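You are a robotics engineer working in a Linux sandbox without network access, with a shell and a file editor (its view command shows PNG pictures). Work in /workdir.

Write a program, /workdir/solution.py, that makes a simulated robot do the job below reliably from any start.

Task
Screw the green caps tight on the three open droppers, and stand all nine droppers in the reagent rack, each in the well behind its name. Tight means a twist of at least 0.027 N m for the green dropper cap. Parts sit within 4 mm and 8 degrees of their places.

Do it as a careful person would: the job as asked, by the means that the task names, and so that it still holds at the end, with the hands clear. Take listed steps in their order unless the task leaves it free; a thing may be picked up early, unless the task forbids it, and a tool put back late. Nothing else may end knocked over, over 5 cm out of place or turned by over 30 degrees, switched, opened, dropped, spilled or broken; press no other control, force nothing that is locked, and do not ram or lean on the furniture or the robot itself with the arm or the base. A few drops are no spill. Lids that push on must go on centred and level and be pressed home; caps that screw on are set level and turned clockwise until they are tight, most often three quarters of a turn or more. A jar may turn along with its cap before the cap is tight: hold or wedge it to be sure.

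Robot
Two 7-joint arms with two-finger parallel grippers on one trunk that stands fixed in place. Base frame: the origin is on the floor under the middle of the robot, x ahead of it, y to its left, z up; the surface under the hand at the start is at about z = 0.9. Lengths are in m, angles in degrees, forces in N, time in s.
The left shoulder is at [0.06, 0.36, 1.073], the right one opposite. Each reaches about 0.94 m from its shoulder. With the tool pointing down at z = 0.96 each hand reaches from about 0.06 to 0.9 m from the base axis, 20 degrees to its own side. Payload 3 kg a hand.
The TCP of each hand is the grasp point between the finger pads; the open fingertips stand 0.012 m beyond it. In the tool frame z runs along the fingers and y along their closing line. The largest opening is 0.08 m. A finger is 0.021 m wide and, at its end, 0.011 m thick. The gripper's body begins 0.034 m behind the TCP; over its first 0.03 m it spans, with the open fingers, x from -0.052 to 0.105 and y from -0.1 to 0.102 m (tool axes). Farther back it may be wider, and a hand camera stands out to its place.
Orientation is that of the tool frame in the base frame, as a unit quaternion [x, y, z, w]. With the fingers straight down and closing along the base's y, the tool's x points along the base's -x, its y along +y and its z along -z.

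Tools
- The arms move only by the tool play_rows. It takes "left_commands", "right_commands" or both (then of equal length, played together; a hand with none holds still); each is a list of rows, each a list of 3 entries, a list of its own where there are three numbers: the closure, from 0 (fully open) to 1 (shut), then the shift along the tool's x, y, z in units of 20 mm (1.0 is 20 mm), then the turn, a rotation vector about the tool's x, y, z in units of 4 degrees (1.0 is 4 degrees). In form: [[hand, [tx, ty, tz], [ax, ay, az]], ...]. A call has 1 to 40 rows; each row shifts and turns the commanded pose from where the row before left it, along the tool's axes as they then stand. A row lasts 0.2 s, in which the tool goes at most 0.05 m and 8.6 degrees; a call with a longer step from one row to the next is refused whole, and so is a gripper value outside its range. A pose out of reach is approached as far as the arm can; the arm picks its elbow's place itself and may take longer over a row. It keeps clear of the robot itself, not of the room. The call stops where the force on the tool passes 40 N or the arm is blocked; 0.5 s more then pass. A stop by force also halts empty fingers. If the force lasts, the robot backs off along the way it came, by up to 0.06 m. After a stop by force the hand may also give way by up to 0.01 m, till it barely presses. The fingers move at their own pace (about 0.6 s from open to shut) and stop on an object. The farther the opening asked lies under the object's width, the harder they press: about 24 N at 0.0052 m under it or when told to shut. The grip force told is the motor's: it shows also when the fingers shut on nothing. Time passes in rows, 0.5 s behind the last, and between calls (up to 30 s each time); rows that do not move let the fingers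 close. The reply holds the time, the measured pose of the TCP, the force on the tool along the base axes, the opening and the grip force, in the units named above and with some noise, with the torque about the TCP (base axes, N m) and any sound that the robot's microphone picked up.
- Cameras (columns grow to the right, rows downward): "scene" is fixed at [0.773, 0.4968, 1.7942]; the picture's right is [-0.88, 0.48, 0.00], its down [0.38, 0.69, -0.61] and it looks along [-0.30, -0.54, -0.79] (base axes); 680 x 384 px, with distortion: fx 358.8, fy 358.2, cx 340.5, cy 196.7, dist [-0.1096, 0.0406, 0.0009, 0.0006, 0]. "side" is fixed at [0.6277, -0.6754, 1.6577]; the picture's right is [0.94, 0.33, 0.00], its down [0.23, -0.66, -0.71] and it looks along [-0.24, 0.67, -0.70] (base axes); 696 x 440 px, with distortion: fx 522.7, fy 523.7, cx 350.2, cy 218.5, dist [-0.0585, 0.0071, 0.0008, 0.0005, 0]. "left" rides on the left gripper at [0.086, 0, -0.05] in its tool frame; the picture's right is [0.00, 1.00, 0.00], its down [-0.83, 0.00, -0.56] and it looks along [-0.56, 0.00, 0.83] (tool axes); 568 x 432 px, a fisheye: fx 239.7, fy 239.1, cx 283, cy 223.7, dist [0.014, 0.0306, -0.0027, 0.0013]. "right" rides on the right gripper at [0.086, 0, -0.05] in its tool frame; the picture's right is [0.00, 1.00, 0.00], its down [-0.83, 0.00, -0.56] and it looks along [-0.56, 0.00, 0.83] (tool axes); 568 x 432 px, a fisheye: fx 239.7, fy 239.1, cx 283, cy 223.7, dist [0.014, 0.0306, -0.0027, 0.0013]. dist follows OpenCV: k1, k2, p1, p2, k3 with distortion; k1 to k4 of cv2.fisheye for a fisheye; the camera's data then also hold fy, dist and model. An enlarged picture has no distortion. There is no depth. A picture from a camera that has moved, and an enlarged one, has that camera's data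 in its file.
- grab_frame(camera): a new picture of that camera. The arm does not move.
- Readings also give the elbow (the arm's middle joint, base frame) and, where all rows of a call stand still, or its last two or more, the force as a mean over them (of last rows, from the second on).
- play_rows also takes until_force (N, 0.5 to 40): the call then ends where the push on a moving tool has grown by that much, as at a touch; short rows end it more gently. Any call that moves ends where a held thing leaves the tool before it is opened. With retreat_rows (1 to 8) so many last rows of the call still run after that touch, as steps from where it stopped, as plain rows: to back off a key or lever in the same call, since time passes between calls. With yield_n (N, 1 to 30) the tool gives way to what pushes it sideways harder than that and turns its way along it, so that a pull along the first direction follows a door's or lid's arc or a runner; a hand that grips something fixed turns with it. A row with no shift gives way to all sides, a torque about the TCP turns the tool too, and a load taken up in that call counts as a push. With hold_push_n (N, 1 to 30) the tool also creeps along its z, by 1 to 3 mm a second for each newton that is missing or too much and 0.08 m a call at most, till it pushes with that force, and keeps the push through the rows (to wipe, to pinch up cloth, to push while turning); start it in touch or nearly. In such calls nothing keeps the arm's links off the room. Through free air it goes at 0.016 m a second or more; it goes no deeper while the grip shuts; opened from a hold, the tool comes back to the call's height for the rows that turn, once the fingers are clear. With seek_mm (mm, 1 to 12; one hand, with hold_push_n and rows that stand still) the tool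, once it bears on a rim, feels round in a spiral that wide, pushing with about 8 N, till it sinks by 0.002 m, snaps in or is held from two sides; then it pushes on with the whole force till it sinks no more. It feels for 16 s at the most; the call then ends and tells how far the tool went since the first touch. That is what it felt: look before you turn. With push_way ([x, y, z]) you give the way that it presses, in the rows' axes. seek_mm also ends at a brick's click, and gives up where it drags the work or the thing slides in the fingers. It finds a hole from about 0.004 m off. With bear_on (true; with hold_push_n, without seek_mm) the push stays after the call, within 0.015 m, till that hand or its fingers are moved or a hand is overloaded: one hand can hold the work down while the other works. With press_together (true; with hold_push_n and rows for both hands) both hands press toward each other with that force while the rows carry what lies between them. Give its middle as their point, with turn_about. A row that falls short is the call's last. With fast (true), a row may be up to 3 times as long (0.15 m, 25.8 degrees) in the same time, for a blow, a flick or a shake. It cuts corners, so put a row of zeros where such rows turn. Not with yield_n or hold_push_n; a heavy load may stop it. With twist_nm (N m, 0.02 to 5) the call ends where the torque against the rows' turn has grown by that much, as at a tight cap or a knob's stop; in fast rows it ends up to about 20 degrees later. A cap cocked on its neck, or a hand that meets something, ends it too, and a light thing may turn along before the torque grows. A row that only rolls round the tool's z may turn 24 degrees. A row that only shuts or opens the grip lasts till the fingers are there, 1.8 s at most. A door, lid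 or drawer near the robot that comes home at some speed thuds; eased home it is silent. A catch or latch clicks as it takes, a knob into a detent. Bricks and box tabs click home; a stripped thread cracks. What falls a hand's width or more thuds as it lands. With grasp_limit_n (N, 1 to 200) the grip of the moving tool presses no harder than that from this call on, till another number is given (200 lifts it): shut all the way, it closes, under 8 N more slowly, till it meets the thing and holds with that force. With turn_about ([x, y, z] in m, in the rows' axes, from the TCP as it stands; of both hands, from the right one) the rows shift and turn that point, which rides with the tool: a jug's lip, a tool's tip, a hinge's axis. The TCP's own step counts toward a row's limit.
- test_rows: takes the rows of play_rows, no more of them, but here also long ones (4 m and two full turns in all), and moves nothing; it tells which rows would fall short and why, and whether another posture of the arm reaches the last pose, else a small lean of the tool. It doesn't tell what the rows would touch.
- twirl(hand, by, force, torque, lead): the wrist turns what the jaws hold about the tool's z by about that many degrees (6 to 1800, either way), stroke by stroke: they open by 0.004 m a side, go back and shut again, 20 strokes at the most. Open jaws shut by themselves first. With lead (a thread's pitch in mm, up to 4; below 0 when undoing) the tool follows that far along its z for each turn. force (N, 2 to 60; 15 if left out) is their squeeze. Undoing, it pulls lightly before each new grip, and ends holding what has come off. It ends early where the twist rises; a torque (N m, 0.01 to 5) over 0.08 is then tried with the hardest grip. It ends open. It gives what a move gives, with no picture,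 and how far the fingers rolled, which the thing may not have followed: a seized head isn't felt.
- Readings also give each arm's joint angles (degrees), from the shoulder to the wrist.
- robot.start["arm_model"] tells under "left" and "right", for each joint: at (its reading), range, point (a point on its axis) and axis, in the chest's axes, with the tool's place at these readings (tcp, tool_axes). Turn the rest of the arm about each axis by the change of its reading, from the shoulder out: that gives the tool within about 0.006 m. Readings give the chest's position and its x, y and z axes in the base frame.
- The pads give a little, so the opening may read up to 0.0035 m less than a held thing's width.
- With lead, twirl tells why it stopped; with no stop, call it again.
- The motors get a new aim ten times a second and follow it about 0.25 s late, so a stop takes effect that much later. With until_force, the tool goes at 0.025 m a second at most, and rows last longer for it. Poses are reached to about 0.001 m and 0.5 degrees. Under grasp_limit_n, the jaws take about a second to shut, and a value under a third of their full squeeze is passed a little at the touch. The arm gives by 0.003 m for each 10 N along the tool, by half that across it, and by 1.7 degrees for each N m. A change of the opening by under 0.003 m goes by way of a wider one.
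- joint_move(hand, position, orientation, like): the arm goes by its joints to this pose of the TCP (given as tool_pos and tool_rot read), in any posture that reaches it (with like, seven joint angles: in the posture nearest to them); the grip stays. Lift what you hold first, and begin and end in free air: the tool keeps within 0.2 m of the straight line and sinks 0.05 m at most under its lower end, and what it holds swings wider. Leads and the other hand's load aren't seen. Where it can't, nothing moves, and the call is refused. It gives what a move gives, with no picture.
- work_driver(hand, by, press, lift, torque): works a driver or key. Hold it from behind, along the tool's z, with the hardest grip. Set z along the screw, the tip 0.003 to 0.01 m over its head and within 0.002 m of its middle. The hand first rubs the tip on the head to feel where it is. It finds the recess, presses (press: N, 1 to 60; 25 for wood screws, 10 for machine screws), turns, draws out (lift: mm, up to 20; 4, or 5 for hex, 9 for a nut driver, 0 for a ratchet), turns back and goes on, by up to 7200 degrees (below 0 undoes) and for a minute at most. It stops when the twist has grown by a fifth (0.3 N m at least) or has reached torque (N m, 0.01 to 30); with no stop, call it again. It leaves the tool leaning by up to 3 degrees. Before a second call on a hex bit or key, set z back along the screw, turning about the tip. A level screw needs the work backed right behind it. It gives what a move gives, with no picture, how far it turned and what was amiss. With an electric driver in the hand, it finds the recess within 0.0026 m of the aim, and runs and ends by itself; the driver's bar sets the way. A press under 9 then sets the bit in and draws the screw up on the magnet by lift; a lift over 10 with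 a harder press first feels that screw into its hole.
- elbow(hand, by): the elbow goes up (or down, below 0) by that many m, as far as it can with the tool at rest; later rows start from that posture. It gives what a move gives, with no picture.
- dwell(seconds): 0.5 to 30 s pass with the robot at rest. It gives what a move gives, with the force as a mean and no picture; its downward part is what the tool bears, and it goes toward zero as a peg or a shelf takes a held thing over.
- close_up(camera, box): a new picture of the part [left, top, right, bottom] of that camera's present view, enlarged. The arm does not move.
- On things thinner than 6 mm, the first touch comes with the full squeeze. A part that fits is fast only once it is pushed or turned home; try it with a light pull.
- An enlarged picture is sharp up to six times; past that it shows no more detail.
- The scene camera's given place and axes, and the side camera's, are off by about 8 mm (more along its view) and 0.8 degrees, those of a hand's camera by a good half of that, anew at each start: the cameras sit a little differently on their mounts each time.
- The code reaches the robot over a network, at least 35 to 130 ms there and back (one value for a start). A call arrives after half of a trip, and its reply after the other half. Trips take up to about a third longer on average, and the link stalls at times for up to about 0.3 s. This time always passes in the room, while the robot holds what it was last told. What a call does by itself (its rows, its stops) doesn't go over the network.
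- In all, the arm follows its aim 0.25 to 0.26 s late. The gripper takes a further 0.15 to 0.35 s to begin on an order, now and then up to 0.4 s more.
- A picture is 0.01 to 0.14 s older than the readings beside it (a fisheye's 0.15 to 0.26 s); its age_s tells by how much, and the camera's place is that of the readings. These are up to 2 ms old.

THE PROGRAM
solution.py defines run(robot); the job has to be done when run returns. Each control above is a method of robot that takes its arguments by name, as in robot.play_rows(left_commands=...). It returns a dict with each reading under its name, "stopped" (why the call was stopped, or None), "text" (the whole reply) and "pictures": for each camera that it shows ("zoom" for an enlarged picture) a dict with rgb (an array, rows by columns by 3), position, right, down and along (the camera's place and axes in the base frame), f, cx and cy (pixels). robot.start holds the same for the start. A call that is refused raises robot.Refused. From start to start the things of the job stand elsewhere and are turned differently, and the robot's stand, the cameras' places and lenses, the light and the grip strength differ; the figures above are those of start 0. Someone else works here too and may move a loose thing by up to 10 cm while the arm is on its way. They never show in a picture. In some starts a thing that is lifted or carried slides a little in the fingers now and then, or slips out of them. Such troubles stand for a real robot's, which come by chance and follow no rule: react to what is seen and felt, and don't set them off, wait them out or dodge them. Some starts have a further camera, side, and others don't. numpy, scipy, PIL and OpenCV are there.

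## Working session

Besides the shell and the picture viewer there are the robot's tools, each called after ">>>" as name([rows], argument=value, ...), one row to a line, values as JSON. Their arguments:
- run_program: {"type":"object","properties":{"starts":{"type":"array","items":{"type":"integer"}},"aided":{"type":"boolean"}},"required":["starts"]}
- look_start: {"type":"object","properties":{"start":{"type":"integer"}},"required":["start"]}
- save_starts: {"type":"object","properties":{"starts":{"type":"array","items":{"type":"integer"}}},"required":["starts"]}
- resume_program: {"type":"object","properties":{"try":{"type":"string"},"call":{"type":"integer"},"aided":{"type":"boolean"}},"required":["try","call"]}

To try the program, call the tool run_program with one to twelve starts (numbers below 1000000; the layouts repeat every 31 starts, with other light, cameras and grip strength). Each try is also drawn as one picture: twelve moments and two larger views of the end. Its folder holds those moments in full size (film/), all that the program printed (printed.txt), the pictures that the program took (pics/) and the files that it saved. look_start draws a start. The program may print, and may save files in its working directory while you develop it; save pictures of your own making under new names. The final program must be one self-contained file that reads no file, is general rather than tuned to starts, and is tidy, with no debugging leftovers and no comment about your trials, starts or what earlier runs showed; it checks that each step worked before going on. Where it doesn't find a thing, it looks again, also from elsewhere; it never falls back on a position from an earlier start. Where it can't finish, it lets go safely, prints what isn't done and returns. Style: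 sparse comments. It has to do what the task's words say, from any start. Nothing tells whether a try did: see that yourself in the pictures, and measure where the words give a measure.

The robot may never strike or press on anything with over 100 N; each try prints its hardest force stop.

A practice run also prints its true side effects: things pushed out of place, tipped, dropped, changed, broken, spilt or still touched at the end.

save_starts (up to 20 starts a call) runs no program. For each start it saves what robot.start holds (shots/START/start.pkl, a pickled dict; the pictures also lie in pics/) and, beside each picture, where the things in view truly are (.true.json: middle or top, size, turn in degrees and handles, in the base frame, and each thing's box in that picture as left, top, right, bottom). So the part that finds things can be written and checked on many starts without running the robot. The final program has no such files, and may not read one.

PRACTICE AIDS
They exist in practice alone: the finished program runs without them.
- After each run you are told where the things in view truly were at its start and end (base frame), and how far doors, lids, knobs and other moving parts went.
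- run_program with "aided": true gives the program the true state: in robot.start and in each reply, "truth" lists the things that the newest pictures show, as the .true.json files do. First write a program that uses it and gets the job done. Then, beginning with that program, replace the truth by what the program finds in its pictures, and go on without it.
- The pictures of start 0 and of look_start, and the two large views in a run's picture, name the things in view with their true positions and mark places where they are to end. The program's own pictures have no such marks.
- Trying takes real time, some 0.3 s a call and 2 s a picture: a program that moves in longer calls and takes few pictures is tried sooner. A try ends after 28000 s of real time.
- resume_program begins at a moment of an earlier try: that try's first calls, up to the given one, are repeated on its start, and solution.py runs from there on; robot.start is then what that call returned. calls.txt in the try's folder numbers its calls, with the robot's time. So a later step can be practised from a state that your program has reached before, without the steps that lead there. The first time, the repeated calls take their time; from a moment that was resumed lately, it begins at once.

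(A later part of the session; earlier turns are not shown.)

View /workdir/tmp/m12.jpg

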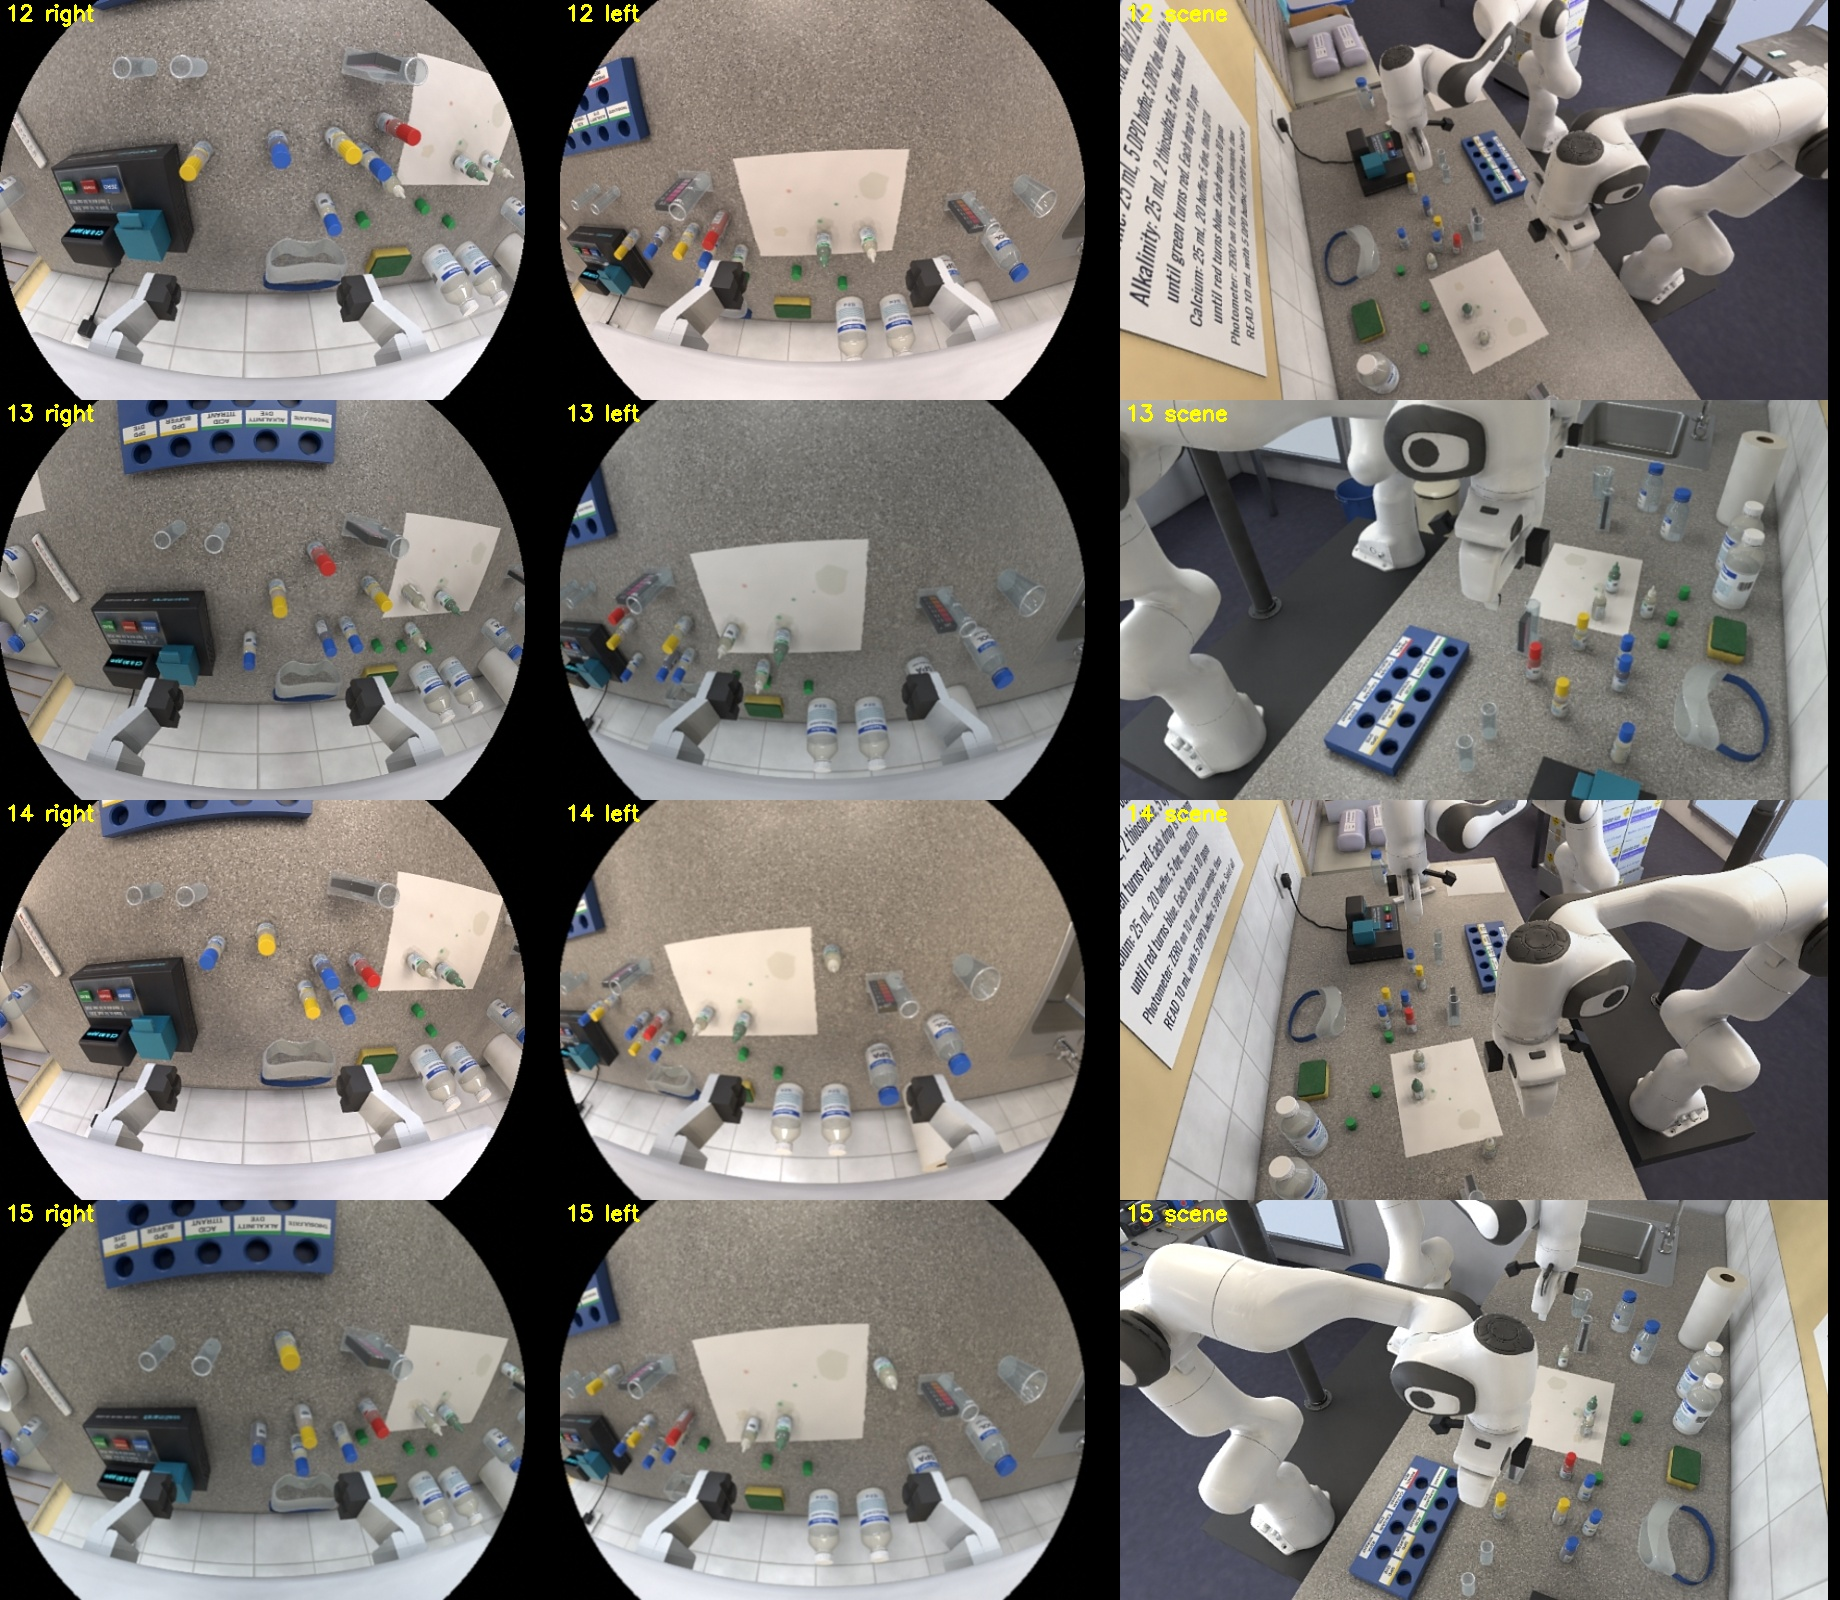

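```bash
mkdir -p /workdir/dev; cd /workdir; cat > dev/base.py <<'E'
import time, pickle, os
import numpy as np, cv2
from scipy.spatial.transform import Rotation as Rot

def down(yaw=0.0, pitch=0.0):
    return (Rot.from_euler('z', yaw, degrees=True) * Rot.from_euler('y', -pitch, degrees=True) * Rot.from_quat([0, 1, 0, 0])).as_matrix()

class Bot:
    def __init__(s, robot):
        s.r = robot; s.last = robot.start; s.grip = {'left': 0.0, 'right': 0.0}; s.n = 0
    def pose(s, h):
        return np.array(s.last[h + '_tool_pos'], float), Rot.from_quat(s.last[h + '_tool_rot']).as_matrix()
    def call(s, name, **k):
        t = time.time()
        r = getattr(s.r, name)(**k)
        if 'left_tool_pos' in r: s.last = r
        s.dt = time.time() - t
        return r
    def rows(s, h, p, R=None, step=0.04, ang=8.0):
        p0, R0 = s.pose(h)
        R = R0 if R is None else R
        rv = Rot.from_matrix(R0.T @ R).as_rotvec()
        d = np.asarray(p, float) - p0
        n = int(max(1, np.ceil(np.linalg.norm(d) / step), np.ceil(np.degrees(np.linalg.norm(rv)) / ang)))
        out = []
        for i in range(n):
            Ri = R0 @ Rot.from_rotvec(rv * i / n).as_matrix()
            out.append([s.grip[h], (Ri.T @ d / n / 0.02).tolist(), (np.degrees(rv) / n / 4).tolist()])
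        return out
    def go(s, h, p, R=None, step=0.04, ang=8.0, **k):
        rows = s.rows(h, p, R, step, ang)
        for i in range(0, len(rows), 40):
            r = s.call('play_rows', **{h + '_commands': rows[i:i + 40]}, **k)
        print('go', h, np.round(p, 4), '->', s.last[h + '_tool_pos'], s.last[h + '_tool_rot'], 'F', s.last[h + '_wrist_force'], r['stopped'], 't', r['time_s'], 'dt %.1f' % s.dt, list(r['pictures']))
        return r
    def hold(s, h, g, n=1, **k):
        s.grip[h] = g
        return s.call('play_rows', **{h + '_commands': [[g, [0, 0, 0], [0, 0, 0]]] * n}, **k)

def project(pic, P):
    P = np.asarray(P, float) - pic['position']
    x, y, z = P @ pic['right'], P @ pic['down'], P @ pic['along']
    f, fy = pic['f'], pic.get('fy', pic['f'])
    k = pic.get('dist')
    if pic.get('model') == 'fisheye':
        r = np.hypot(x, y) + 1e-12; th = np.arctan2(r, z); t2 = th * th
        td = th * (1 + t2 * (k[0] + t2 * (k[1] + t2 * (k[2] + t2 * k[3]))))
        a, b = x / r * td, y / r * td
    else:
        a, b = x / z, y / z
        if k is not None:
            r2 = a * a + b * b; g = 1 + r2 * (k[0] + r2 * (k[1] + r2 * k[4]))
            a, b = a * g + 2 * k[2] * a * b + k[3] * (r2 + 2 * a * a), b * g + k[2] * (r2 + 2 * b * b) + 2 * k[3] * a * b
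    return np.stack([f * a + pic['cx'], fy * b + pic['cy']], -1)
E
cat > dev/e1.py <<'E'
def run(robot):
    b = Bot(robot)
    print(robot.start.keys()); print(robot.start.get('truth'))
    r = b.go('right', [0.45, -0.21, 1.10], down())
    print(r['text'])
    r = b.call('grab_frame', camera='right'); print(r['text'], b.dt); 
    r = b.call('close_up', camera='right', box=[100, 0, 460, 260]); print(r['text'], b.dt)
    print({k: (v if k != 'rgb' else v.shape) for k, v in r['pictures']['zoom'].items()}); print(r.get('truth'))
    b.go('right', [0.62, -0.15, 1.04], down())
    pic = b.call('grab_frame', camera='right')['pictures']['right']
    for P, w in (([0.68, -0.209, 0.94], 45), ([0.685, -0.147, 0.94], 45), ([0.652, -0.035, 0.94], 60)):
        u, v = project(pic, P)
        r = b.call('close_up', camera='right', box=[int(u - w), int(v - w), int(u + w), int(v + w)])
        print(b.dt, {k: (v if k != 'rgb' else v.shape) for k, v in r['pictures']['zoom'].items()})
    b.go('left', [0.60, 0.228, 1.04], down())
    pic = b.call('grab_frame', camera='left')['pictures']['left']
    for P, w in (([0.659, 0.276, 0.94], 50), ([0.652, 0.18, 0.94], 50), ([0.731, 0.109, 0.913], 25)):
        u, v = project(pic, P)
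        r = b.call('close_up', camera='left', box=[int(u - w), int(v - w), int(u + w), int(v + w)])
    b.go('left', [0.75, 0.3, 1.15], down(30))
    b.go('left', [0.6, 0.3, 1.15], down(0))
E
cat dev/base.py dev/e1.py > solution.py
```

```text
(no output)
```

>>> run_program(starts=[0], aided=true)

```text
start 0: the program ran to its end; ended at 9 s after 15 calls; force stops 0; side effects: none; picture: runs/003_start0/film.png
truly, at the start (base frame, m): thiosulfate dropper middle [0.659, 0.276, 0.941], turned -76.0 degrees; alkalinity dye dropper middle [0.652, 0.18, 0.941], turned -70.0 degrees; acid titrant dropper middle [0.778, 0.026, 0.94], turned -51.0 degrees; dpd buffer dropper middle [0.547, -0.194, 0.94], turned 129.0 degrees; dpd dye dropper middle [0.608, -0.095, 0.94], turned -114.0 degrees; phenol red dropper middle [0.685, -0.147, 0.94], turned -87.0 degrees; calcium buffer dropper middle [0.642, 0.015, 0.94], turned -106.0 degrees; calcium dye dropper middle [0.652, -0.035, 0.94], turned -81.0 degrees; edta titrant dropper middle [0.68, -0.209, 0.94], turned -70.0 degrees; green dropper cap middle [0.784, 0.197, 0.913], turned -106.0 degrees; green dropper cap middle [0.731, 0.109, 0.913], turned -113.0 degrees; green dropper cap middle [0.809, 0.095, 0.913], turned -72.0 degrees; yellow dropper cap middle [0.547, -0.194, 0.971], turned 129.0 degrees; photometer vial middle [0.54, -0.27, 0.936], turned -90.0 degrees; yellow dropper cap middle [0.608, -0.095, 0.971], turned -114.0 degrees; photometer vial middle [0.53, -0.34, 0.936], turned -90.0 degrees
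truly, at the end (base frame, m): thiosulfate dropper middle [0.659, 0.276, 0.941], turned -76.0 degrees; alkalinity dye dropper middle [0.652, 0.18, 0.941], turned -70.0 degrees; acid titrant dropper middle [0.778, 0.026, 0.94], turned -51.0 degrees; dpd buffer dropper middle [0.547, -0.194, 0.94], turned 129.0 degrees; dpd dye dropper middle [0.608, -0.095, 0.94], turned -114.0 degrees; phenol red dropper middle [0.685, -0.147, 0.94], turned -87.0 degrees; calcium buffer dropper middle [0.642, 0.015, 0.94], turned -106.0 degrees; calcium dye dropper middle [0.652, -0.035, 0.94], turned -81.0 degrees; edta titrant dropper middle [0.68, -0.209, 0.94], turned -70.0 degrees; green dropper cap middle [0.784, 0.197, 0.913], turned -106.0 degrees; green dropper cap middle [0.731, 0.109, 0.913], turned -113.0 degrees; green dropper cap middle [0.809, 0.095, 0.913], turned -72.0 degrees; yellow dropper cap middle [0.608, -0.095, 0.971], turned -114.0 degrees; red dropper cap middle [0.685, -0.147, 0.971], turned -87.0 degrees; yellow dropper cap middle [0.547, -0.194, 0.971], turned 129.0 degrees; blue dropper cap middle [0.68, -0.209, 0.971], turned -70.0 degrees
: [0.68, -0.209, 0.94], 'size': [0.026, 0.026, 0.081], 'yaw': -70.0, 'tilt': 0, 'foot_top_z': [0.9, 0.981]}, {'name': 'green dropper cap', 'centre': [0.784, 0.197, 0.913], 'size': [0.021, 0.021, 0.027], 'yaw': -106.0, 'tilt': 0, 'foot_top_z': [0.9, 0.927]}, {'name': 'green dropper cap', 'centre': [0.731, 0.109, 0.913], 'size': [0.021, 0.021, 0.027], 'yaw': -113.0, 'tilt': 0, 'foot_top_z': [0.9, 0.927]}, {'name': 'green dropper cap', 'centre': [0.809, 0.095, 0.913], 'size': [0.021, 0.021, 0.027], 'yaw': -72.0, 'tilt': 0, 'foot_top_z': [0.9, 0.927]}, {'name': 'yellow dropper cap', 'centre': [0.547, -0.194, 0.971], 'size':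 [0.021, 0.021, 0.027], 'yaw': 129.0, 'tilt': 0, 'foot_top_z': [0.958, 0.985]}, {'name': 'photometer vial', 'centre': [0.54, -0.27, 0.936], 'size': [0.025, 0.025, 0.072], 'yaw': -90.0, 'tilt': 0, 'foot_top_z': [0.9, 0.972]}, {'name': 'reagent rack', 'centre': [0.368, -0.26, 0.915], 'size': [0.292, 0.132, 0.03], 'yaw': -90.0, 'tilt': 0, 'foot_top_z': [0.9, 0.93]}, {'name': 'photometer vial', 'centre': [0.53, -0.34, 0.936], 'size': [0.025, 0.025, 0.072], 'yaw': -90.0, 'tilt': 0, 'foot_top_z': [0.9, 0.972]}]
go right [ 0.62 -0.15  1.04] -> [0.6189, -0.147, 1.0412] [0.0, 1.0, -0.001, -0.003] F [-0.9, -0.2, 0.2] None t 3.3 dt 1.6 []
1.6040215492248535 {'position': array([ 0.5334, -0.1482,  1.0918]), 'right': array([-5.e-04,  1.e+00,  1.e-04]), 'down': array([8.288e-01, 4.000e-04, 5.594e-01]), 'along': array([ 5.594e-01,  3.000e-04, -8.288e-01]), 'f': 1310.3, 'cx': 693.6, 'cy': 34.9, 'age_s': 0.21, 'rgb': (568, 568, 3)}
1.6145858764648438 {'position': array([ 0.5333, -0.1483,  1.092 ]), 'right': array([-4.e-04,  1.e+00,  3.e-04]), 'down': array([8.282e-01, 1.000e-04, 5.604e-01]), 'along': array([ 5.604e-01,  5.000e-04, -8.282e-01]), 'f': 1422.6, 'cx': 277.7, 'cy': -1.6, 'age_s': 0.2, 'rgb': (568, 568, 3)}
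1.7408862113952637 {'position': array([ 0.5331, -0.1482,  1.0922]), 'right': array([-2.e-04,  1.e+00,  1.e-04]), 'down': array([8.276e-01, 1.000e-04, 5.613e-01]), 'along': array([ 5.613e-01,  3.000e-04, -8.276e-01]), 'f': 799.1, 'cx': -229.5, 'cy': 220.6, 'age_s': 0.2, 'rgb': (568, 568, 3)}
go left [0.6   0.228 1.04 ] -> [0.6008, 0.2282, 1.0401] [0.001, 1.0, 0.0, 0.0] F [0.7, 0.1, 0.0] None t 5.3 dt 1.8 []
go left [0.75 0.3  1.15] -> [0.7493, 0.3016, 1.1516] [-0.259, 0.966, 0.0, -0.002] F [-0.7, -0.1, 0.2] None t 7.2 dt 1.5 []
go left [0.6  0.3  1.15] -> [0.5975, 0.3003, 1.1476] [-0.001, 1.0, 0.001, 0.002] F [-0.3, 0.7, 0.9] None t 8.8 dt 1.4 []
```

```bash
cd /workdir; ls runs/003_start0 runs/003_start0/pics; cat runs/003_start0/calls.txt; cut -c1-700 runs/003_start0/printed.txt | head -70
cat > dev/mont.py <<'E'
import sys, cv2, numpy as np
out=sys.argv[1]; cols=int(sys.argv[2]); h=int(sys.argv[3])
ims=[]
for f in sys.argv[4:]:
    im=cv2.imread(f); im=cv2.resize(im,(int(im.shape[1]*h/im.shape[0]),h),interpolation=cv2.INTER_AREA if h<im.shape[0] else cv2.INTER_CUBIC)
    cv2.putText(im,f.split('/')[-1][:-4],(3,14),0,0.45,(0,255,255),1); ims.append(im)
w=max(i.shape[1] for i in ims)
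ims=[np.pad(i,((0,0),(0,w-i.shape[1]),(0,0))) for i in ims]
while len(ims)%cols: ims.append(np.zeros_like(ims[0]))
cv2.imwrite(out,np.vstack([np.hstack(ims[i:i+cols]) for i in range(0,len(ims),cols)]))
E
python3 dev/mont.py tmp/a.jpg 3 480 runs/003_start0/pics/*zoom.png
```

```text
runs/003_start0:
calls.txt
film
film.png
pics
printed.txt
solution.py

runs/003_start0/pics:
000_left.json
000_left.png
000_right.json
000_right.png
000_scene.json
000_scene.png
000_side.json
000_side.png
002_right.json
002_right.png
003_zoom.json
003_zoom.png
005_right.json
005_right.png
006_zoom.json
006_zoom.png
007_zoom.json
007_zoom.png
008_zoom.json
008_zoom.png
011_left.json
011_left.png
012_zoom.json
012_zoom.png
013_zoom.json
013_zoom.png
014_zoom.json
014_zoom.png
1 1.4 s play_rows
2 1.6 s grab_frame
3 1.7 s close_up
4 3.3 s play_rows
5 3.4 s grab_frame
6 3.5 s close_up
7 3.6 s close_up
8 3.7 s close_up
9 5.3 s play_rows
10 5.4 s grab_frame
11 5.5 s close_up
12 5.5 s close_up
13 5.6 s close_up
14 7.2 s play_rows
15 8.8 s play_rows
dict_keys(['stopped', 'text', 'time_s', 'left_tool_pos', 'left_tool_rot', 'left_wrist_force', 'left_wrist_torque', 'left_gripper_width', 'left_gripper_force', 'left_joint angles', 'left_elbow', 'right_tool_pos', 'right_tool_rot', 'right_wrist_force', 'right_wrist_torque', 'right_gripper_width', 'right_gripper_force', 'right_joint angles', 'right_elbow', 'chest position', 'chest axes', 'truth', 'pictures', 'arm_model'])
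[{'name': 'thiosulfate dropper', 'centre': [0.659, 0.276, 0.941], 'size': [0.026, 0.026, 0.081], 'yaw': -76.0, 'tilt': 0, 'foot_top_z': [0.901, 0.982]}, {'name': 'alkalinity dye dropper', 'centre': [0.652, 0.18, 0.941], 'size': [0.026, 0.026, 0.081], 'yaw': -70.0, 'tilt': 0, 'foot_top_z': [0.901, 0.982]}, {'name': 'acid titrant dropper', 'centre': [0.778, 0.026, 0.94], 'size': [0.026, 0.026, 0.081], 'yaw': -51.0, 'tilt': 0, 'foot_top_z': [0.9, 0.981]}, {'name': 'dpd buffer dropper', 'centre': [0.547, -0.194, 0.94], 'size': [0.026, 0.026, 0.081], 'yaw': 129.0, 'tilt': 0, 'foot_top_z': [0.9, 0.981]}, {'name': 'dpd dye dropper', 'centre': [0.608, -0.095, 0.94], 'size': [0.026, 0.026, 0.081], 'y
go right [ 0.45 -0.21  1.1 ] -> [0.4499, -0.2122, 1.1009] [0.0, 1.0, 0.0, 0.0] F [-0.4, 0.1, 0.8] None t 1.4 dt 1.4 []
time_s: 1.4
left_tool_pos: [0.6074, 0.2391, 1.2065]
left_tool_rot: [0.0, 1.0, 0.0, 0.0]
left_wrist_force: [-0.4, -0.3, 0.4]
left_wrist_torque: [-0.04, 0.05, 0.02]
left_gripper_width: 0.0802
left_gripper_force: 0.1
left_joint angles: [7.2, -0.3, 5.3, 99.0, 0.0, 81.4, 12.4]
left_elbow: [0.1389, 0.3402, 1.3916]
right_tool_pos: [0.4499, -0.2122, 1.1009]
right_tool_rot: [0.0, 1.0, 0.0, 0.0]
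right_wrist_force: [-0.4, 0.1, 0.8]
right_wrist_torque: [0.04, -0.03, 0.01]
right_gripper_width: 0.0799
right_gripper_force: 0.1
right_joint angles: [7.8, -24.7, 11.8, 139.0, 5.3, 65.3, 16.3]
right_elbow: [-0.0006, -0.3494, 1.3945]
right joints allow a turn about the tool's z of: [150.0, -280.0]
chest position: [0.0001, 0.0001, 1.0732]
chest axes: [[1.0, 0.0, 0.0], [0.0, 1.0, 0.0], [0.0, 0.0, 1.0]]
taken 2.2839980125427246
0.55 times; it has an f, cx and cy of its own 1.6869902610778809
{'position': array([ 0.3645, -0.2134,  1.1516]), 'right': array([-0.e+00,  1.e+00,  4.e-04]), 'down': array([ 8.272e-01, -2.000e-04,  5.619e-01]), 'along': array([ 5.619e-01,  3.000e-04, -8.272e-01]), 'f': 132.4, 'cx': 283.8, 'cy': 283.8, 'age_s': 0.205, 'rgb': (568, 568, 3)}
[{'name': 'thiosulfate dropper', 'centre': [0.659, 0.276, 0.941], 'size': [0.026, 0.026, 0.081], 'yaw': -76.0, 'tilt': 0, 'foot_top_z': [0.901, 0.982]}, {'name': 'alkalinity dye dropper', 'centre': [0.652, 0.18, 0.941], 'size': [0.026, 0.026, 0.081], 'yaw': -70.0, 'tilt': 0, 'foot_top_z': [0.901, 0.982]}, {'name': 'acid titrant dropper', 'centre': [0.778, 0.026, 0.94], 'size': [0.026, 0.026, 0.081], 'yaw': -51.0, 'tilt': 0, 'foot_top_z': [0.9, 0.981]}, {'name': 'dpd buffer dropper', 'centre': [0.547, -0.194, 0.94], 'size': [0.026, 0.026, 0.081], 'yaw': 129.0, 'tilt': 0, 'foot_top_z': [0.9, 0.981]}, {'name': 'dpd dye dropper', 'centre': [0.608, -0.095, 0.94], 'size': [0.026, 0.026, 0.081], 'y
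go right [ 0.62 -0.15  1.04] -> [0.6189, -0.147, 1.0412] [0.0, 1.0, -0.001, -0.003] F [-0.9, -0.2, 0.2] None t 3.3 dt 1.6 []
1.6040215492248535 {'position': array([ 0.5334, -0.1482,  1.0918]), 'right': array([-5.e-04,  1.e+00,  1.e-04]), 'down': array([8.288e-01, 4.000e-04, 5.594e-01]), 'along': array([ 5.594e-01,  3.000e-04, -8.288e-01]), 'f': 1310.3, 'cx': 693.6, 'cy': 34.9, 'age_s': 0.21, 'rgb': (568, 568, 3)}
1.6145858764648438 {'position': array([ 0.5333, -0.1483,  1.092 ]), 'right': array([-4.e-04,  1.e+00,  3.e-04]), 'down': array([8.282e-01, 1.000e-04, 5.604e-01]), 'along': array([ 5.604e-01,  5.000e-04, -8.282e-01]), 'f': 1422.6, 'cx': 277.7, 'cy': -1.6, 'age_s': 0.2, 'rgb': (568, 568, 3)}
1.7408862113952637 {'position': array([ 0.5331, -0.1482,  1.0922]), 'right': array([-2.e-04,  1.e+00,  1.e-04]), 'down': array([8.276e-01, 1.000e-04, 5.613e-01]), 'along': array([ 5.613e-01,  3.000e-04, -8.276e-01]), 'f': 799.1, 'cx': -229.5, 'cy': 220.6, 'age_s': 0.2, 'rgb': (568, 568, 3)}
go left [0.6   0.228 1.04 ] -> [0.6008, 0.2282, 1.0401] [0.001, 1.0, 0.0, 0.0] F [0.7, 0.1, 0.0] None t 5.3 dt 1.8 []
go left [0.75 0.3  1.15] -> [0.7493, 0.3016, 1.1516] [-0.259, 0.966, 0.0, -0.002] F [-0.7, -0.1, 0.2] None t 7.2 dt 1.5 []
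go left [0.6  0.3  1.15] -> [0.5975, 0.3003, 1.1476] [-0.001, 1.0, 0.001, 0.002] F [-0.3, 0.7, 0.9] None t 8.8 dt 1.4 []
```

View /workdir/tmp/a.jpg

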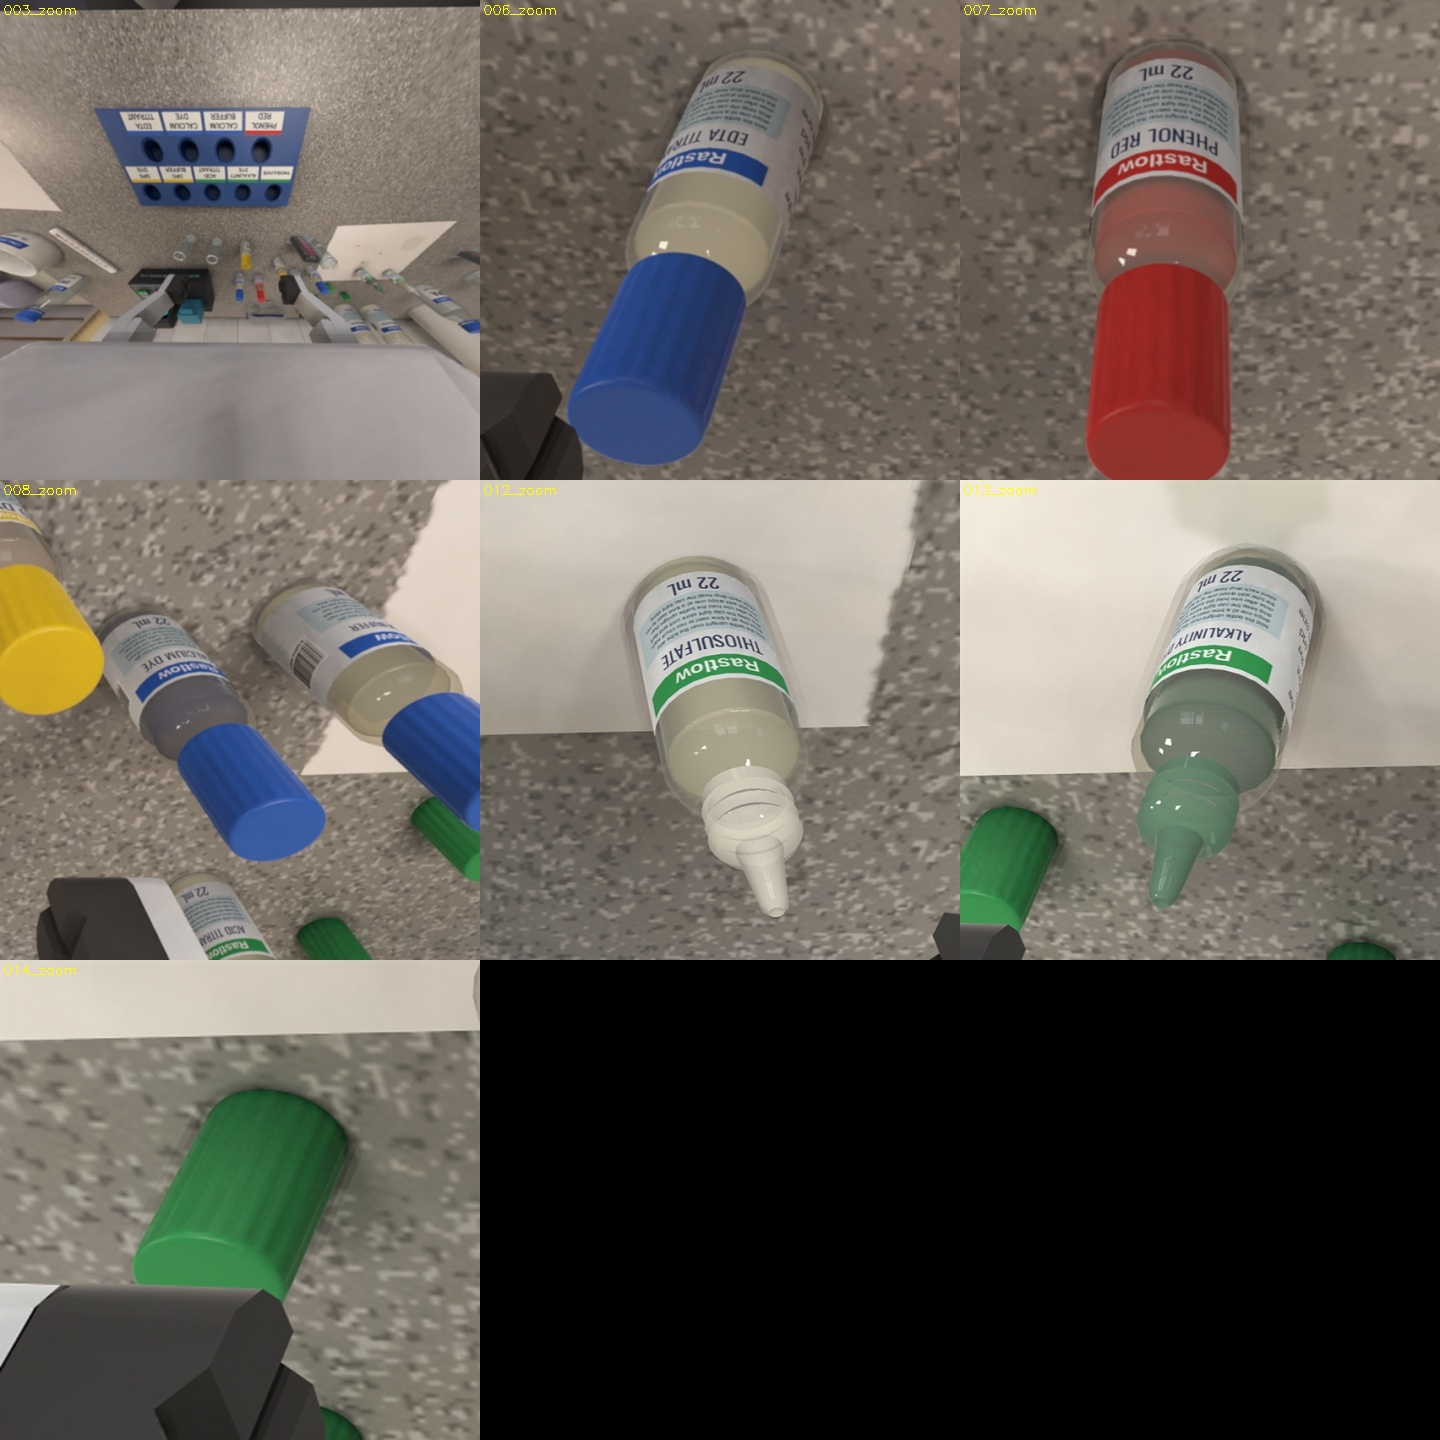

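```bash
cd /workdir; cat > dev/e2.py <<'E'
def tr(r, name, near=None):
    L = [t for t in r.get('truth', []) if t['name'] == name]
    if near is not None: L.sort(key=lambda t: np.linalg.norm(np.array(t['centre'][:2]) - near[:2]))
    return L[0] if L else None
def show(b, h, tag, r=None, near=None, name=None):
    r = r or b.last
    s = f"{tag}: t {r['time_s']} p {r[h+'_tool_pos']} yaw {np.degrees(np.arctan2(-b.pose(h)[1][1,0], -b.pose(h)[1][0,0])):.1f} F {r[h+'_wrist_force']} T {r[h+'_wrist_torque']} w {r[h+'_gripper_width']} g {r[h+'_gripper_force']} stop {r['stopped']}"
    extra = [l for l in r['text'].split('\n') if not l.startswith(('time_s', 'left_', 'right_', 'chest'))]
    print(s, extra)
    if near is not None:
        for n in ('green dropper cap', name):
            t = tr(r, n, np.array(near))
            if t: print('      ', {k: v for k, v in t.items() if k != 'size'})
def fine(b, h, p, R):
    b.go(h, p, R); b.call('dwell', seconds=0.5)
    b.go(h, p, R); b.call('dwell', seconds=0.5)
def run(robot):
    b = Bot(robot); h = 'left'
    c = np.array([0.784, 0.197]); d = np.array([0.659, 0.276]); name = 'thiosulfate dropper'
    R = down(90)
    fine(b, h, [*c, 1.03], R)
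    b.hold(h, 0.5)
    fine(b, h, [*c, 0.921], R)
    b.call('grab_frame', camera='left')
    b.hold(h, 1.0); show(b, h, 'grip', near=c)
    b.go(h, [*c, 1.02], R, step=0.02); show(b, h, 'lift', near=c)
    R = down(120)
    fine(b, h, [*d, 1.0], R); show(b, h, 'above', near=d, name=name)
    b.call('grab_frame', camera='left')
    b.call('close_up', camera='left', box=[220, 180, 350, 340])
    r = b.go(h, [*d, 0.975], R, step=0.002, until_force=2.0); show(b, h, 'touch', near=d, name=name)
    r = b.call('grab_frame', camera='left'); show(b, h, 'pic', r, near=d, name=name)
    b.call('close_up', camera='left', box=[220, 180, 350, 340])
    for i in range(10):
        r = b.call('play_rows', left_commands=[[1.0, [0, 0, 0], [0, 0, 1.875]]] * 4 + [[1.0, [0, 0, 0], [0, 0, 0]]] * 3, hold_push_n=6)
        show(b, h, 'turn%d' % i, near=d, name=name)
    b.hold(h, 0.5)
    b.go(h, [*d, 1.05])
    r = b.call('grab_frame', camera='left'); show(b, h, 'end', r, near=d, name=name)
E
cat dev/base.py dev/e2.py > solution.py
```

```text
(no output)
```

>>> run_program(starts=[0], aided=true)

```text
start 0: the program crashed; ended at 21 s after 20 calls; force stops 0; side effects: dropper thiosulfate cap is still touched; picture: runs/004_start0/film.png
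truly, at the start (base frame, m): thiosulfate dropper middle [0.659, 0.276, 0.941], turned -76.0 degrees; alkalinity dye dropper middle [0.652, 0.18, 0.941], turned -70.0 degrees; acid titrant dropper middle [0.778, 0.026, 0.94], turned -51.0 degrees; dpd buffer dropper middle [0.547, -0.194, 0.94], turned 129.0 degrees; dpd dye dropper middle [0.608, -0.095, 0.94], turned -114.0 degrees; phenol red dropper middle [0.685, -0.147, 0.94], turned -87.0 degrees; calcium buffer dropper middle [0.642, 0.015, 0.94], turned -106.0 degrees; calcium dye dropper middle [0.652, -0.035, 0.94], turned -81.0 degrees; edta titrant dropper middle [0.68, -0.209, 0.94], turned -70.0 degrees; green dropper cap middle [0.784, 0.197, 0.913], turned -106.0 degrees; green dropper cap middle [0.731, 0.109, 0.913], turned -113.0 degrees; green dropper cap middle [0.809, 0.095, 0.913], turned -72.0 degrees; yellow dropper cap middle [0.547, -0.194, 0.971], turned 129.0 degrees; photometer vial middle [0.54, -0.27, 0.936], turned -90.0 degrees; yellow dropper cap middle [0.608, -0.095, 0.971], turned -114.0 degrees; photometer vial middle [0.53, -0.34, 0.936], turned -90.0 degrees
truly, at the end (base frame, m): thiosulfate dropper middle [0.653, 0.28, 0.942], turned -78.0 degrees; alkalinity dye dropper middle [0.652, 0.18, 0.941], turned -70.0 degrees; acid titrant dropper middle [0.778, 0.026, 0.94], turned -51.0 degrees; dpd buffer dropper middle [0.547, -0.194, 0.94], turned 129.0 degrees; dpd dye dropper middle [0.608, -0.095, 0.94], turned -114.0 degrees; phenol red dropper middle [0.685, -0.147, 0.94], turned -87.0 degrees; calcium buffer dropper middle [0.642, 0.015, 0.94], turned -106.0 degrees; calcium dye dropper middle [0.652, -0.035, 0.94], turned -81.0 degrees; edta titrant dropper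 middle [0.68, -0.209, 0.94], turned -70.0 degrees; green dropper cap middle [0.66, 0.278, 0.984], turned -76.0 degrees; green dropper cap middle [0.731, 0.109, 0.913], turned -113.0 degrees; green dropper cap middle [0.809, 0.095, 0.913], turned -72.0 degrees; paper towel middle [0.595, 0.18, 0.9]; pH comparator middle [0.572, 0.444, 0.947], turned -82.0 degrees; spa sample bottle cap middle [0.75, 0.46, 1.023], turned -84.0 degrees; spa sample bottle middle [0.75, 0.46, 0.964], turned -84.0 degrees
t': 1, 'foot_top_z': [1.0, 1.027]}
go left [0.659 0.276 1.   ] -> [0.6572, 0.2742, 1.001] [0.867, -0.498, 0.003, -0.002] F [-0.7, 0.5, 1.0] None t 15.9 dt 4.6 []
go left [0.659 0.276 1.   ] -> [0.6589, 0.2764, 0.9994] [0.866, -0.499, 0.003, 0.002] F [0.7, 0.3, 0.2] None t 17.8 dt 3.9 []
above: t 18.9 p [0.6588, 0.2763, 0.9996] yaw 120.2 F [-0.4, 0.7, 0.6] T [-0.03, 0.02, 0.02] w 0.0203 g 24.1 stop None []
       {'name': 'green dropper cap', 'centre': [0.658, 0.277, 0.993], 'yaw': -76.0, 'tilt': 1, 'foot_top_z': [0.979, 1.006]}
       {'name': 'thiosulfate dropper', 'centre': [0.655, 0.281, 0.943], 'yaw': -79.0, 'tilt': 10, 'foot_top_z': [0.9, 0.986]}
go left [0.659 0.276 0.975] -> [0.6608, 0.2775, 0.9908] [0.867, -0.499, -0.001, 0.002] F [-0.7, -0.4, 1.3] stopped in row 6 (left hand): the force on the tool changed by as much as was asked; the commanded pose now lies on the row's line, as far along as the tool got t 20.8 dt 8.6 []
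touch: t 20.8 p [0.6608, 0.2775, 0.9908] yaw 120.2 F [-0.7, -0.4, 1.3] T [-0.01, 0.0, -0.01] w 0.0203 g 24.0 stop stopped in row 6 (left hand): the force on the tool changed by as much as was asked; the commanded pose now lies on the row's line, as far along as the tool got ["left joints allow a turn about the tool's z of: [340.0, -20.0]", "stopped in row 6 (left hand): the force on the tool changed by as much as was asked; the commanded pose now lies on the row's line, as far along as the tool got"]
       {'name': 'green dropper cap', 'centre': [0.66, 0.278, 0.984], 'yaw': -76.0, 'tilt': 1, 'foot_top_z': [0.97, 0.998]}
       {'name': 'thiosulfate dropper', 'centre': [0.653, 0.28, 0.943], 'yaw': -78.0, 'tilt': 12, 'foot_top_z': [0.899, 0.986]}
Traceback (most recent call last):
  File "solution.py", line 86, in run
    r = b.call('grab_frame', camera='left'); show(b, h, 'pic', r, near=d, name=name)
                                             ~~~~^^^^^^^^^^^^^^^^^^^^^^^^^^^^^^^^^^^
  File "solution.py", line 61, in show
    s = f"{tag}: t {r['time_s']} p {r[h+'_tool_pos']} yaw {np.degrees(np.arctan2(-b.pose(h)[1][1,0], -b.pose(h)[1][0,0])):.1f} F {r[h+'_wrist_force']} T {r[h+'_wrist_torque']} w {r[h+'_gripper_width']} g {r[h+'_gripper_force']} stop {r['stopped']}"
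                    ~^^^^^^^^^^
KeyError: 'time_s'
```

```bash
cd /workdir; d=$(ls -d runs/* | tail -1); cat $d/printed.txt | cut -c1-330; python3 dev/mont.py tmp/a.jpg 3 400 $(ls $d/pics/*.png | grep -v 000_)
```

```text
go left [0.784 0.197 1.03 ] -> [0.784, 0.1975, 1.0324] [0.707, -0.707, -0.002, 0.002] F [-0.5, -0.1, -0.2] None t 3.1 dt 3.6 []
go left [0.784 0.197 1.03 ] -> [0.7849, 0.1971, 1.0291] [0.708, -0.706, 0.001, -0.002] F [0.6, -0.8, 0.0] None t 4.9 dt 0.9 []
go left [0.784 0.197 0.921] -> [0.7839, 0.1983, 0.9212] [0.708, -0.706, 0.0, -0.002] F [0.0, 0.1, -0.5] None t 8.4 dt 1.8 []
go left [0.784 0.197 0.921] -> [0.7836, 0.1963, 0.9198] [-0.706, 0.708, 0.002, -0.002] F [0.4, 0.8, -0.8] None t 10.2 dt 1.2 []
grip: t 12.6 p [0.7835, 0.1958, 0.9202] yaw 89.8 F [0.3, -0.6, 0.6] T [-0.02, 0.0, 0.02] w 0.0203 g 23.9 stop None ["left joints allow a turn about the tool's z of: [330.0, -20.0]"]
       {'name': 'green dropper cap', 'centre': [0.783, 0.197, 0.914], 'yaw': -106.0, 'tilt': 1, 'foot_top_z': [0.9, 0.927]}
go left [0.784 0.197 1.02 ] -> [0.7836, 0.1955, 1.0205] [-0.706, 0.708, 0.002, -0.002] F [0.6, 0.1, -1.0] None t 14.3 dt 3.6 []
lift: t 14.3 p [0.7836, 0.1955, 1.0205] yaw 89.8 F [0.6, 0.1, -1.0] T [0.03, 0.01, 0.0] w 0.0203 g 23.7 stop None ["left joints allow a turn about the tool's z of: [330.0, -20.0]"]
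       {'name': 'green dropper cap', 'centre': [0.783, 0.196, 1.014], 'yaw': -106.0, 'tilt': 1, 'foot_top_z': [1.0, 1.027]}
go left [0.659 0.276 1.   ] -> [0.6572, 0.2742, 1.001] [0.867, -0.498, 0.003, -0.002] F [-0.7, 0.5, 1.0] None t 15.9 dt 4.6 []
go left [0.659 0.276 1.   ] -> [0.6589, 0.2764, 0.9994] [0.866, -0.499, 0.003, 0.002] F [0.7, 0.3, 0.2] None t 17.8 dt 3.9 []
above: t 18.9 p [0.6588, 0.2763, 0.9996] yaw 120.2 F [-0.4, 0.7, 0.6] T [-0.03, 0.02, 0.02] w 0.0203 g 24.1 stop None []
       {'name': 'green dropper cap', 'centre': [0.658, 0.277, 0.993], 'yaw': -76.0, 'tilt': 1, 'foot_top_z': [0.979, 1.006]}
       {'name': 'thiosulfate dropper', 'centre': [0.655, 0.281, 0.943], 'yaw': -79.0, 'tilt': 10, 'foot_top_z': [0.9, 0.986]}
go left [0.659 0.276 0.975] -> [0.6608, 0.2775, 0.9908] [0.867, -0.499, -0.001, 0.002] F [-0.7, -0.4, 1.3] stopped in row 6 (left hand): the force on the tool changed by as much as was asked; the commanded pose now lies on the row's line, as far along as the tool got t 20.8 dt 8.6 []
touch: t 20.8 p [0.6608, 0.2775, 0.9908] yaw 120.2 F [-0.7, -0.4, 1.3] T [-0.01, 0.0, -0.01] w 0.0203 g 24.0 stop stopped in row 6 (left hand): the force on the tool changed by as much as was asked; the commanded pose now lies on the row's line, as far along as the tool got ["left joints allow a turn about the tool's z of: [340.
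       {'name': 'green dropper cap', 'centre': [0.66, 0.278, 0.984], 'yaw': -76.0, 'tilt': 1, 'foot_top_z': [0.97, 0.998]}
       {'name': 'thiosulfate dropper', 'centre': [0.653, 0.28, 0.943], 'yaw': -78.0, 'tilt': 12, 'foot_top_z': [0.899, 0.986]}
Traceback (most recent call last):
  File "solution.py", line 86, in run
    r = b.call('grab_frame', camera='left'); show(b, h, 'pic', r, near=d, name=name)
                                             ~~~~^^^^^^^^^^^^^^^^^^^^^^^^^^^^^^^^^^^
  File "solution.py", line 61, in show
    s = f"{tag}: t {r['time_s']} p {r[h+'_tool_pos']} yaw {np.degrees(np.arctan2(-b.pose(h)[1][1,0], -b.pose(h)[1][0,0])):.1f} F {r[h+'_wrist_force']} T {r[h+'_wrist_torque']} w {r[h+'_gripper_width']} g {r[h+'_gripper_force']} stop {r['stopped']}"
                    ~^^^^^^^^^^
KeyError: 'time_s'
```

```bash
cd /workdir; cat > dev/e2.py <<'E'
def tr(r, name, near=None):
    L = [t for t in r.get('truth', []) if t['name'] == name]
    if near is not None: L.sort(key=lambda t: np.linalg.norm(np.array(t['centre'][:2]) - near[:2]))
    return L[0] if L else None
def show(b, h, tag, r=None, near=None, name=None):
    q = r or b.last; r = b.last
    R = b.pose(h)[1]
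    s = f"{tag}: t {r['time_s']} dt {b.dt:.1f} p {r[h+'_tool_pos']} yaw {np.degrees(np.arctan2(-R[1,0], -R[0,0])):.1f} lean {np.degrees(R[:2,2]).round(2)} F {r[h+'_wrist_force']} T {r[h+'_wrist_torque']} w {r[h+'_gripper_width']} g {r[h+'_gripper_force']}"
    extra = [l for l in r['text'].split('\n') if not l.startswith(('time_s', 'left_', 'right_', 'chest'))]
    print(s, extra)
    if near is not None:
        for n in ('green dropper cap', name):
            t = tr(q, n, np.array(near))
            if t: print('      ', n[:9], t['centre'], t['yaw'], t['tilt'], t['foot_top_z'])
def rel(b, h, d):
    R = b.pose(h)[1]
    return b.call('play_rows', **{h + '_commands': [[b.grip[h], (R.T @ d / 0.02).tolist(), [0, 0, 0]]]})
def fine(b, h, p, R):
    b.go(h, p, R)
    for i in range(3):
        b.call('dwell', seconds=0.5); show(b, h, '  settle')
    for i in range(2):
        e = np.array(p) - b.pose(h)[0]
        rel(b, h, e); show(b, h, '  corr %s' % e.round(4))
        b.call('dwell', seconds=0.5); show(b, h, '  settle')
def run(robot):
    b = Bot(robot); h = 'left'
    c = np.array([0.784, 0.197]); d = np.array([0.659, 0.276]); name = 'thiosulfate dropper'
    R = down(90)
    fine(b, h, [*c, 1.03], R)
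    b.hold(h, 0.5)
    fine(b, h, [*c, 0.921], R)
    b.hold(h, 1.0); show(b, h, 'grip', near=c)
    b.go(h, [*c, 1.02], R, step=0.02); show(b, h, 'lift', near=c)
    R = down(90)
    fine(b, h, [*d, 1.012], R); show(b, h, 'above', near=d, name=name)
    b.call('close_up', camera='left', box=[220, 180, 350, 340])
    r = b.go(h, [*d, 0.975], R, step=0.002, until_force=3.0); show(b, h, 'touch', near=d, name=name)
    r = b.call('grab_frame', camera='left'); show(b, h, 'pic', r, near=d, name=name)
    b.call('close_up', camera='left', box=[220, 180, 350, 340])
    for i in range(10):
        r = b.call('play_rows', left_commands=[[1.0, [0, 0, 0], [0, 0, 1.875]]] * 4 + [[1.0, [0, 0, 0], [0, 0, 0]]] * 3, hold_push_n=6)
        show(b, h, 'turn%d' % i, near=d, name=name)
    b.hold(h, 0.5)
    b.go(h, [*d, 1.05])
    r = b.call('grab_frame', camera='left'); show(b, h, 'end', r, near=d, name=name)
E
cat dev/base.py dev/e2.py > solution.py
```

```text
(no output)
```

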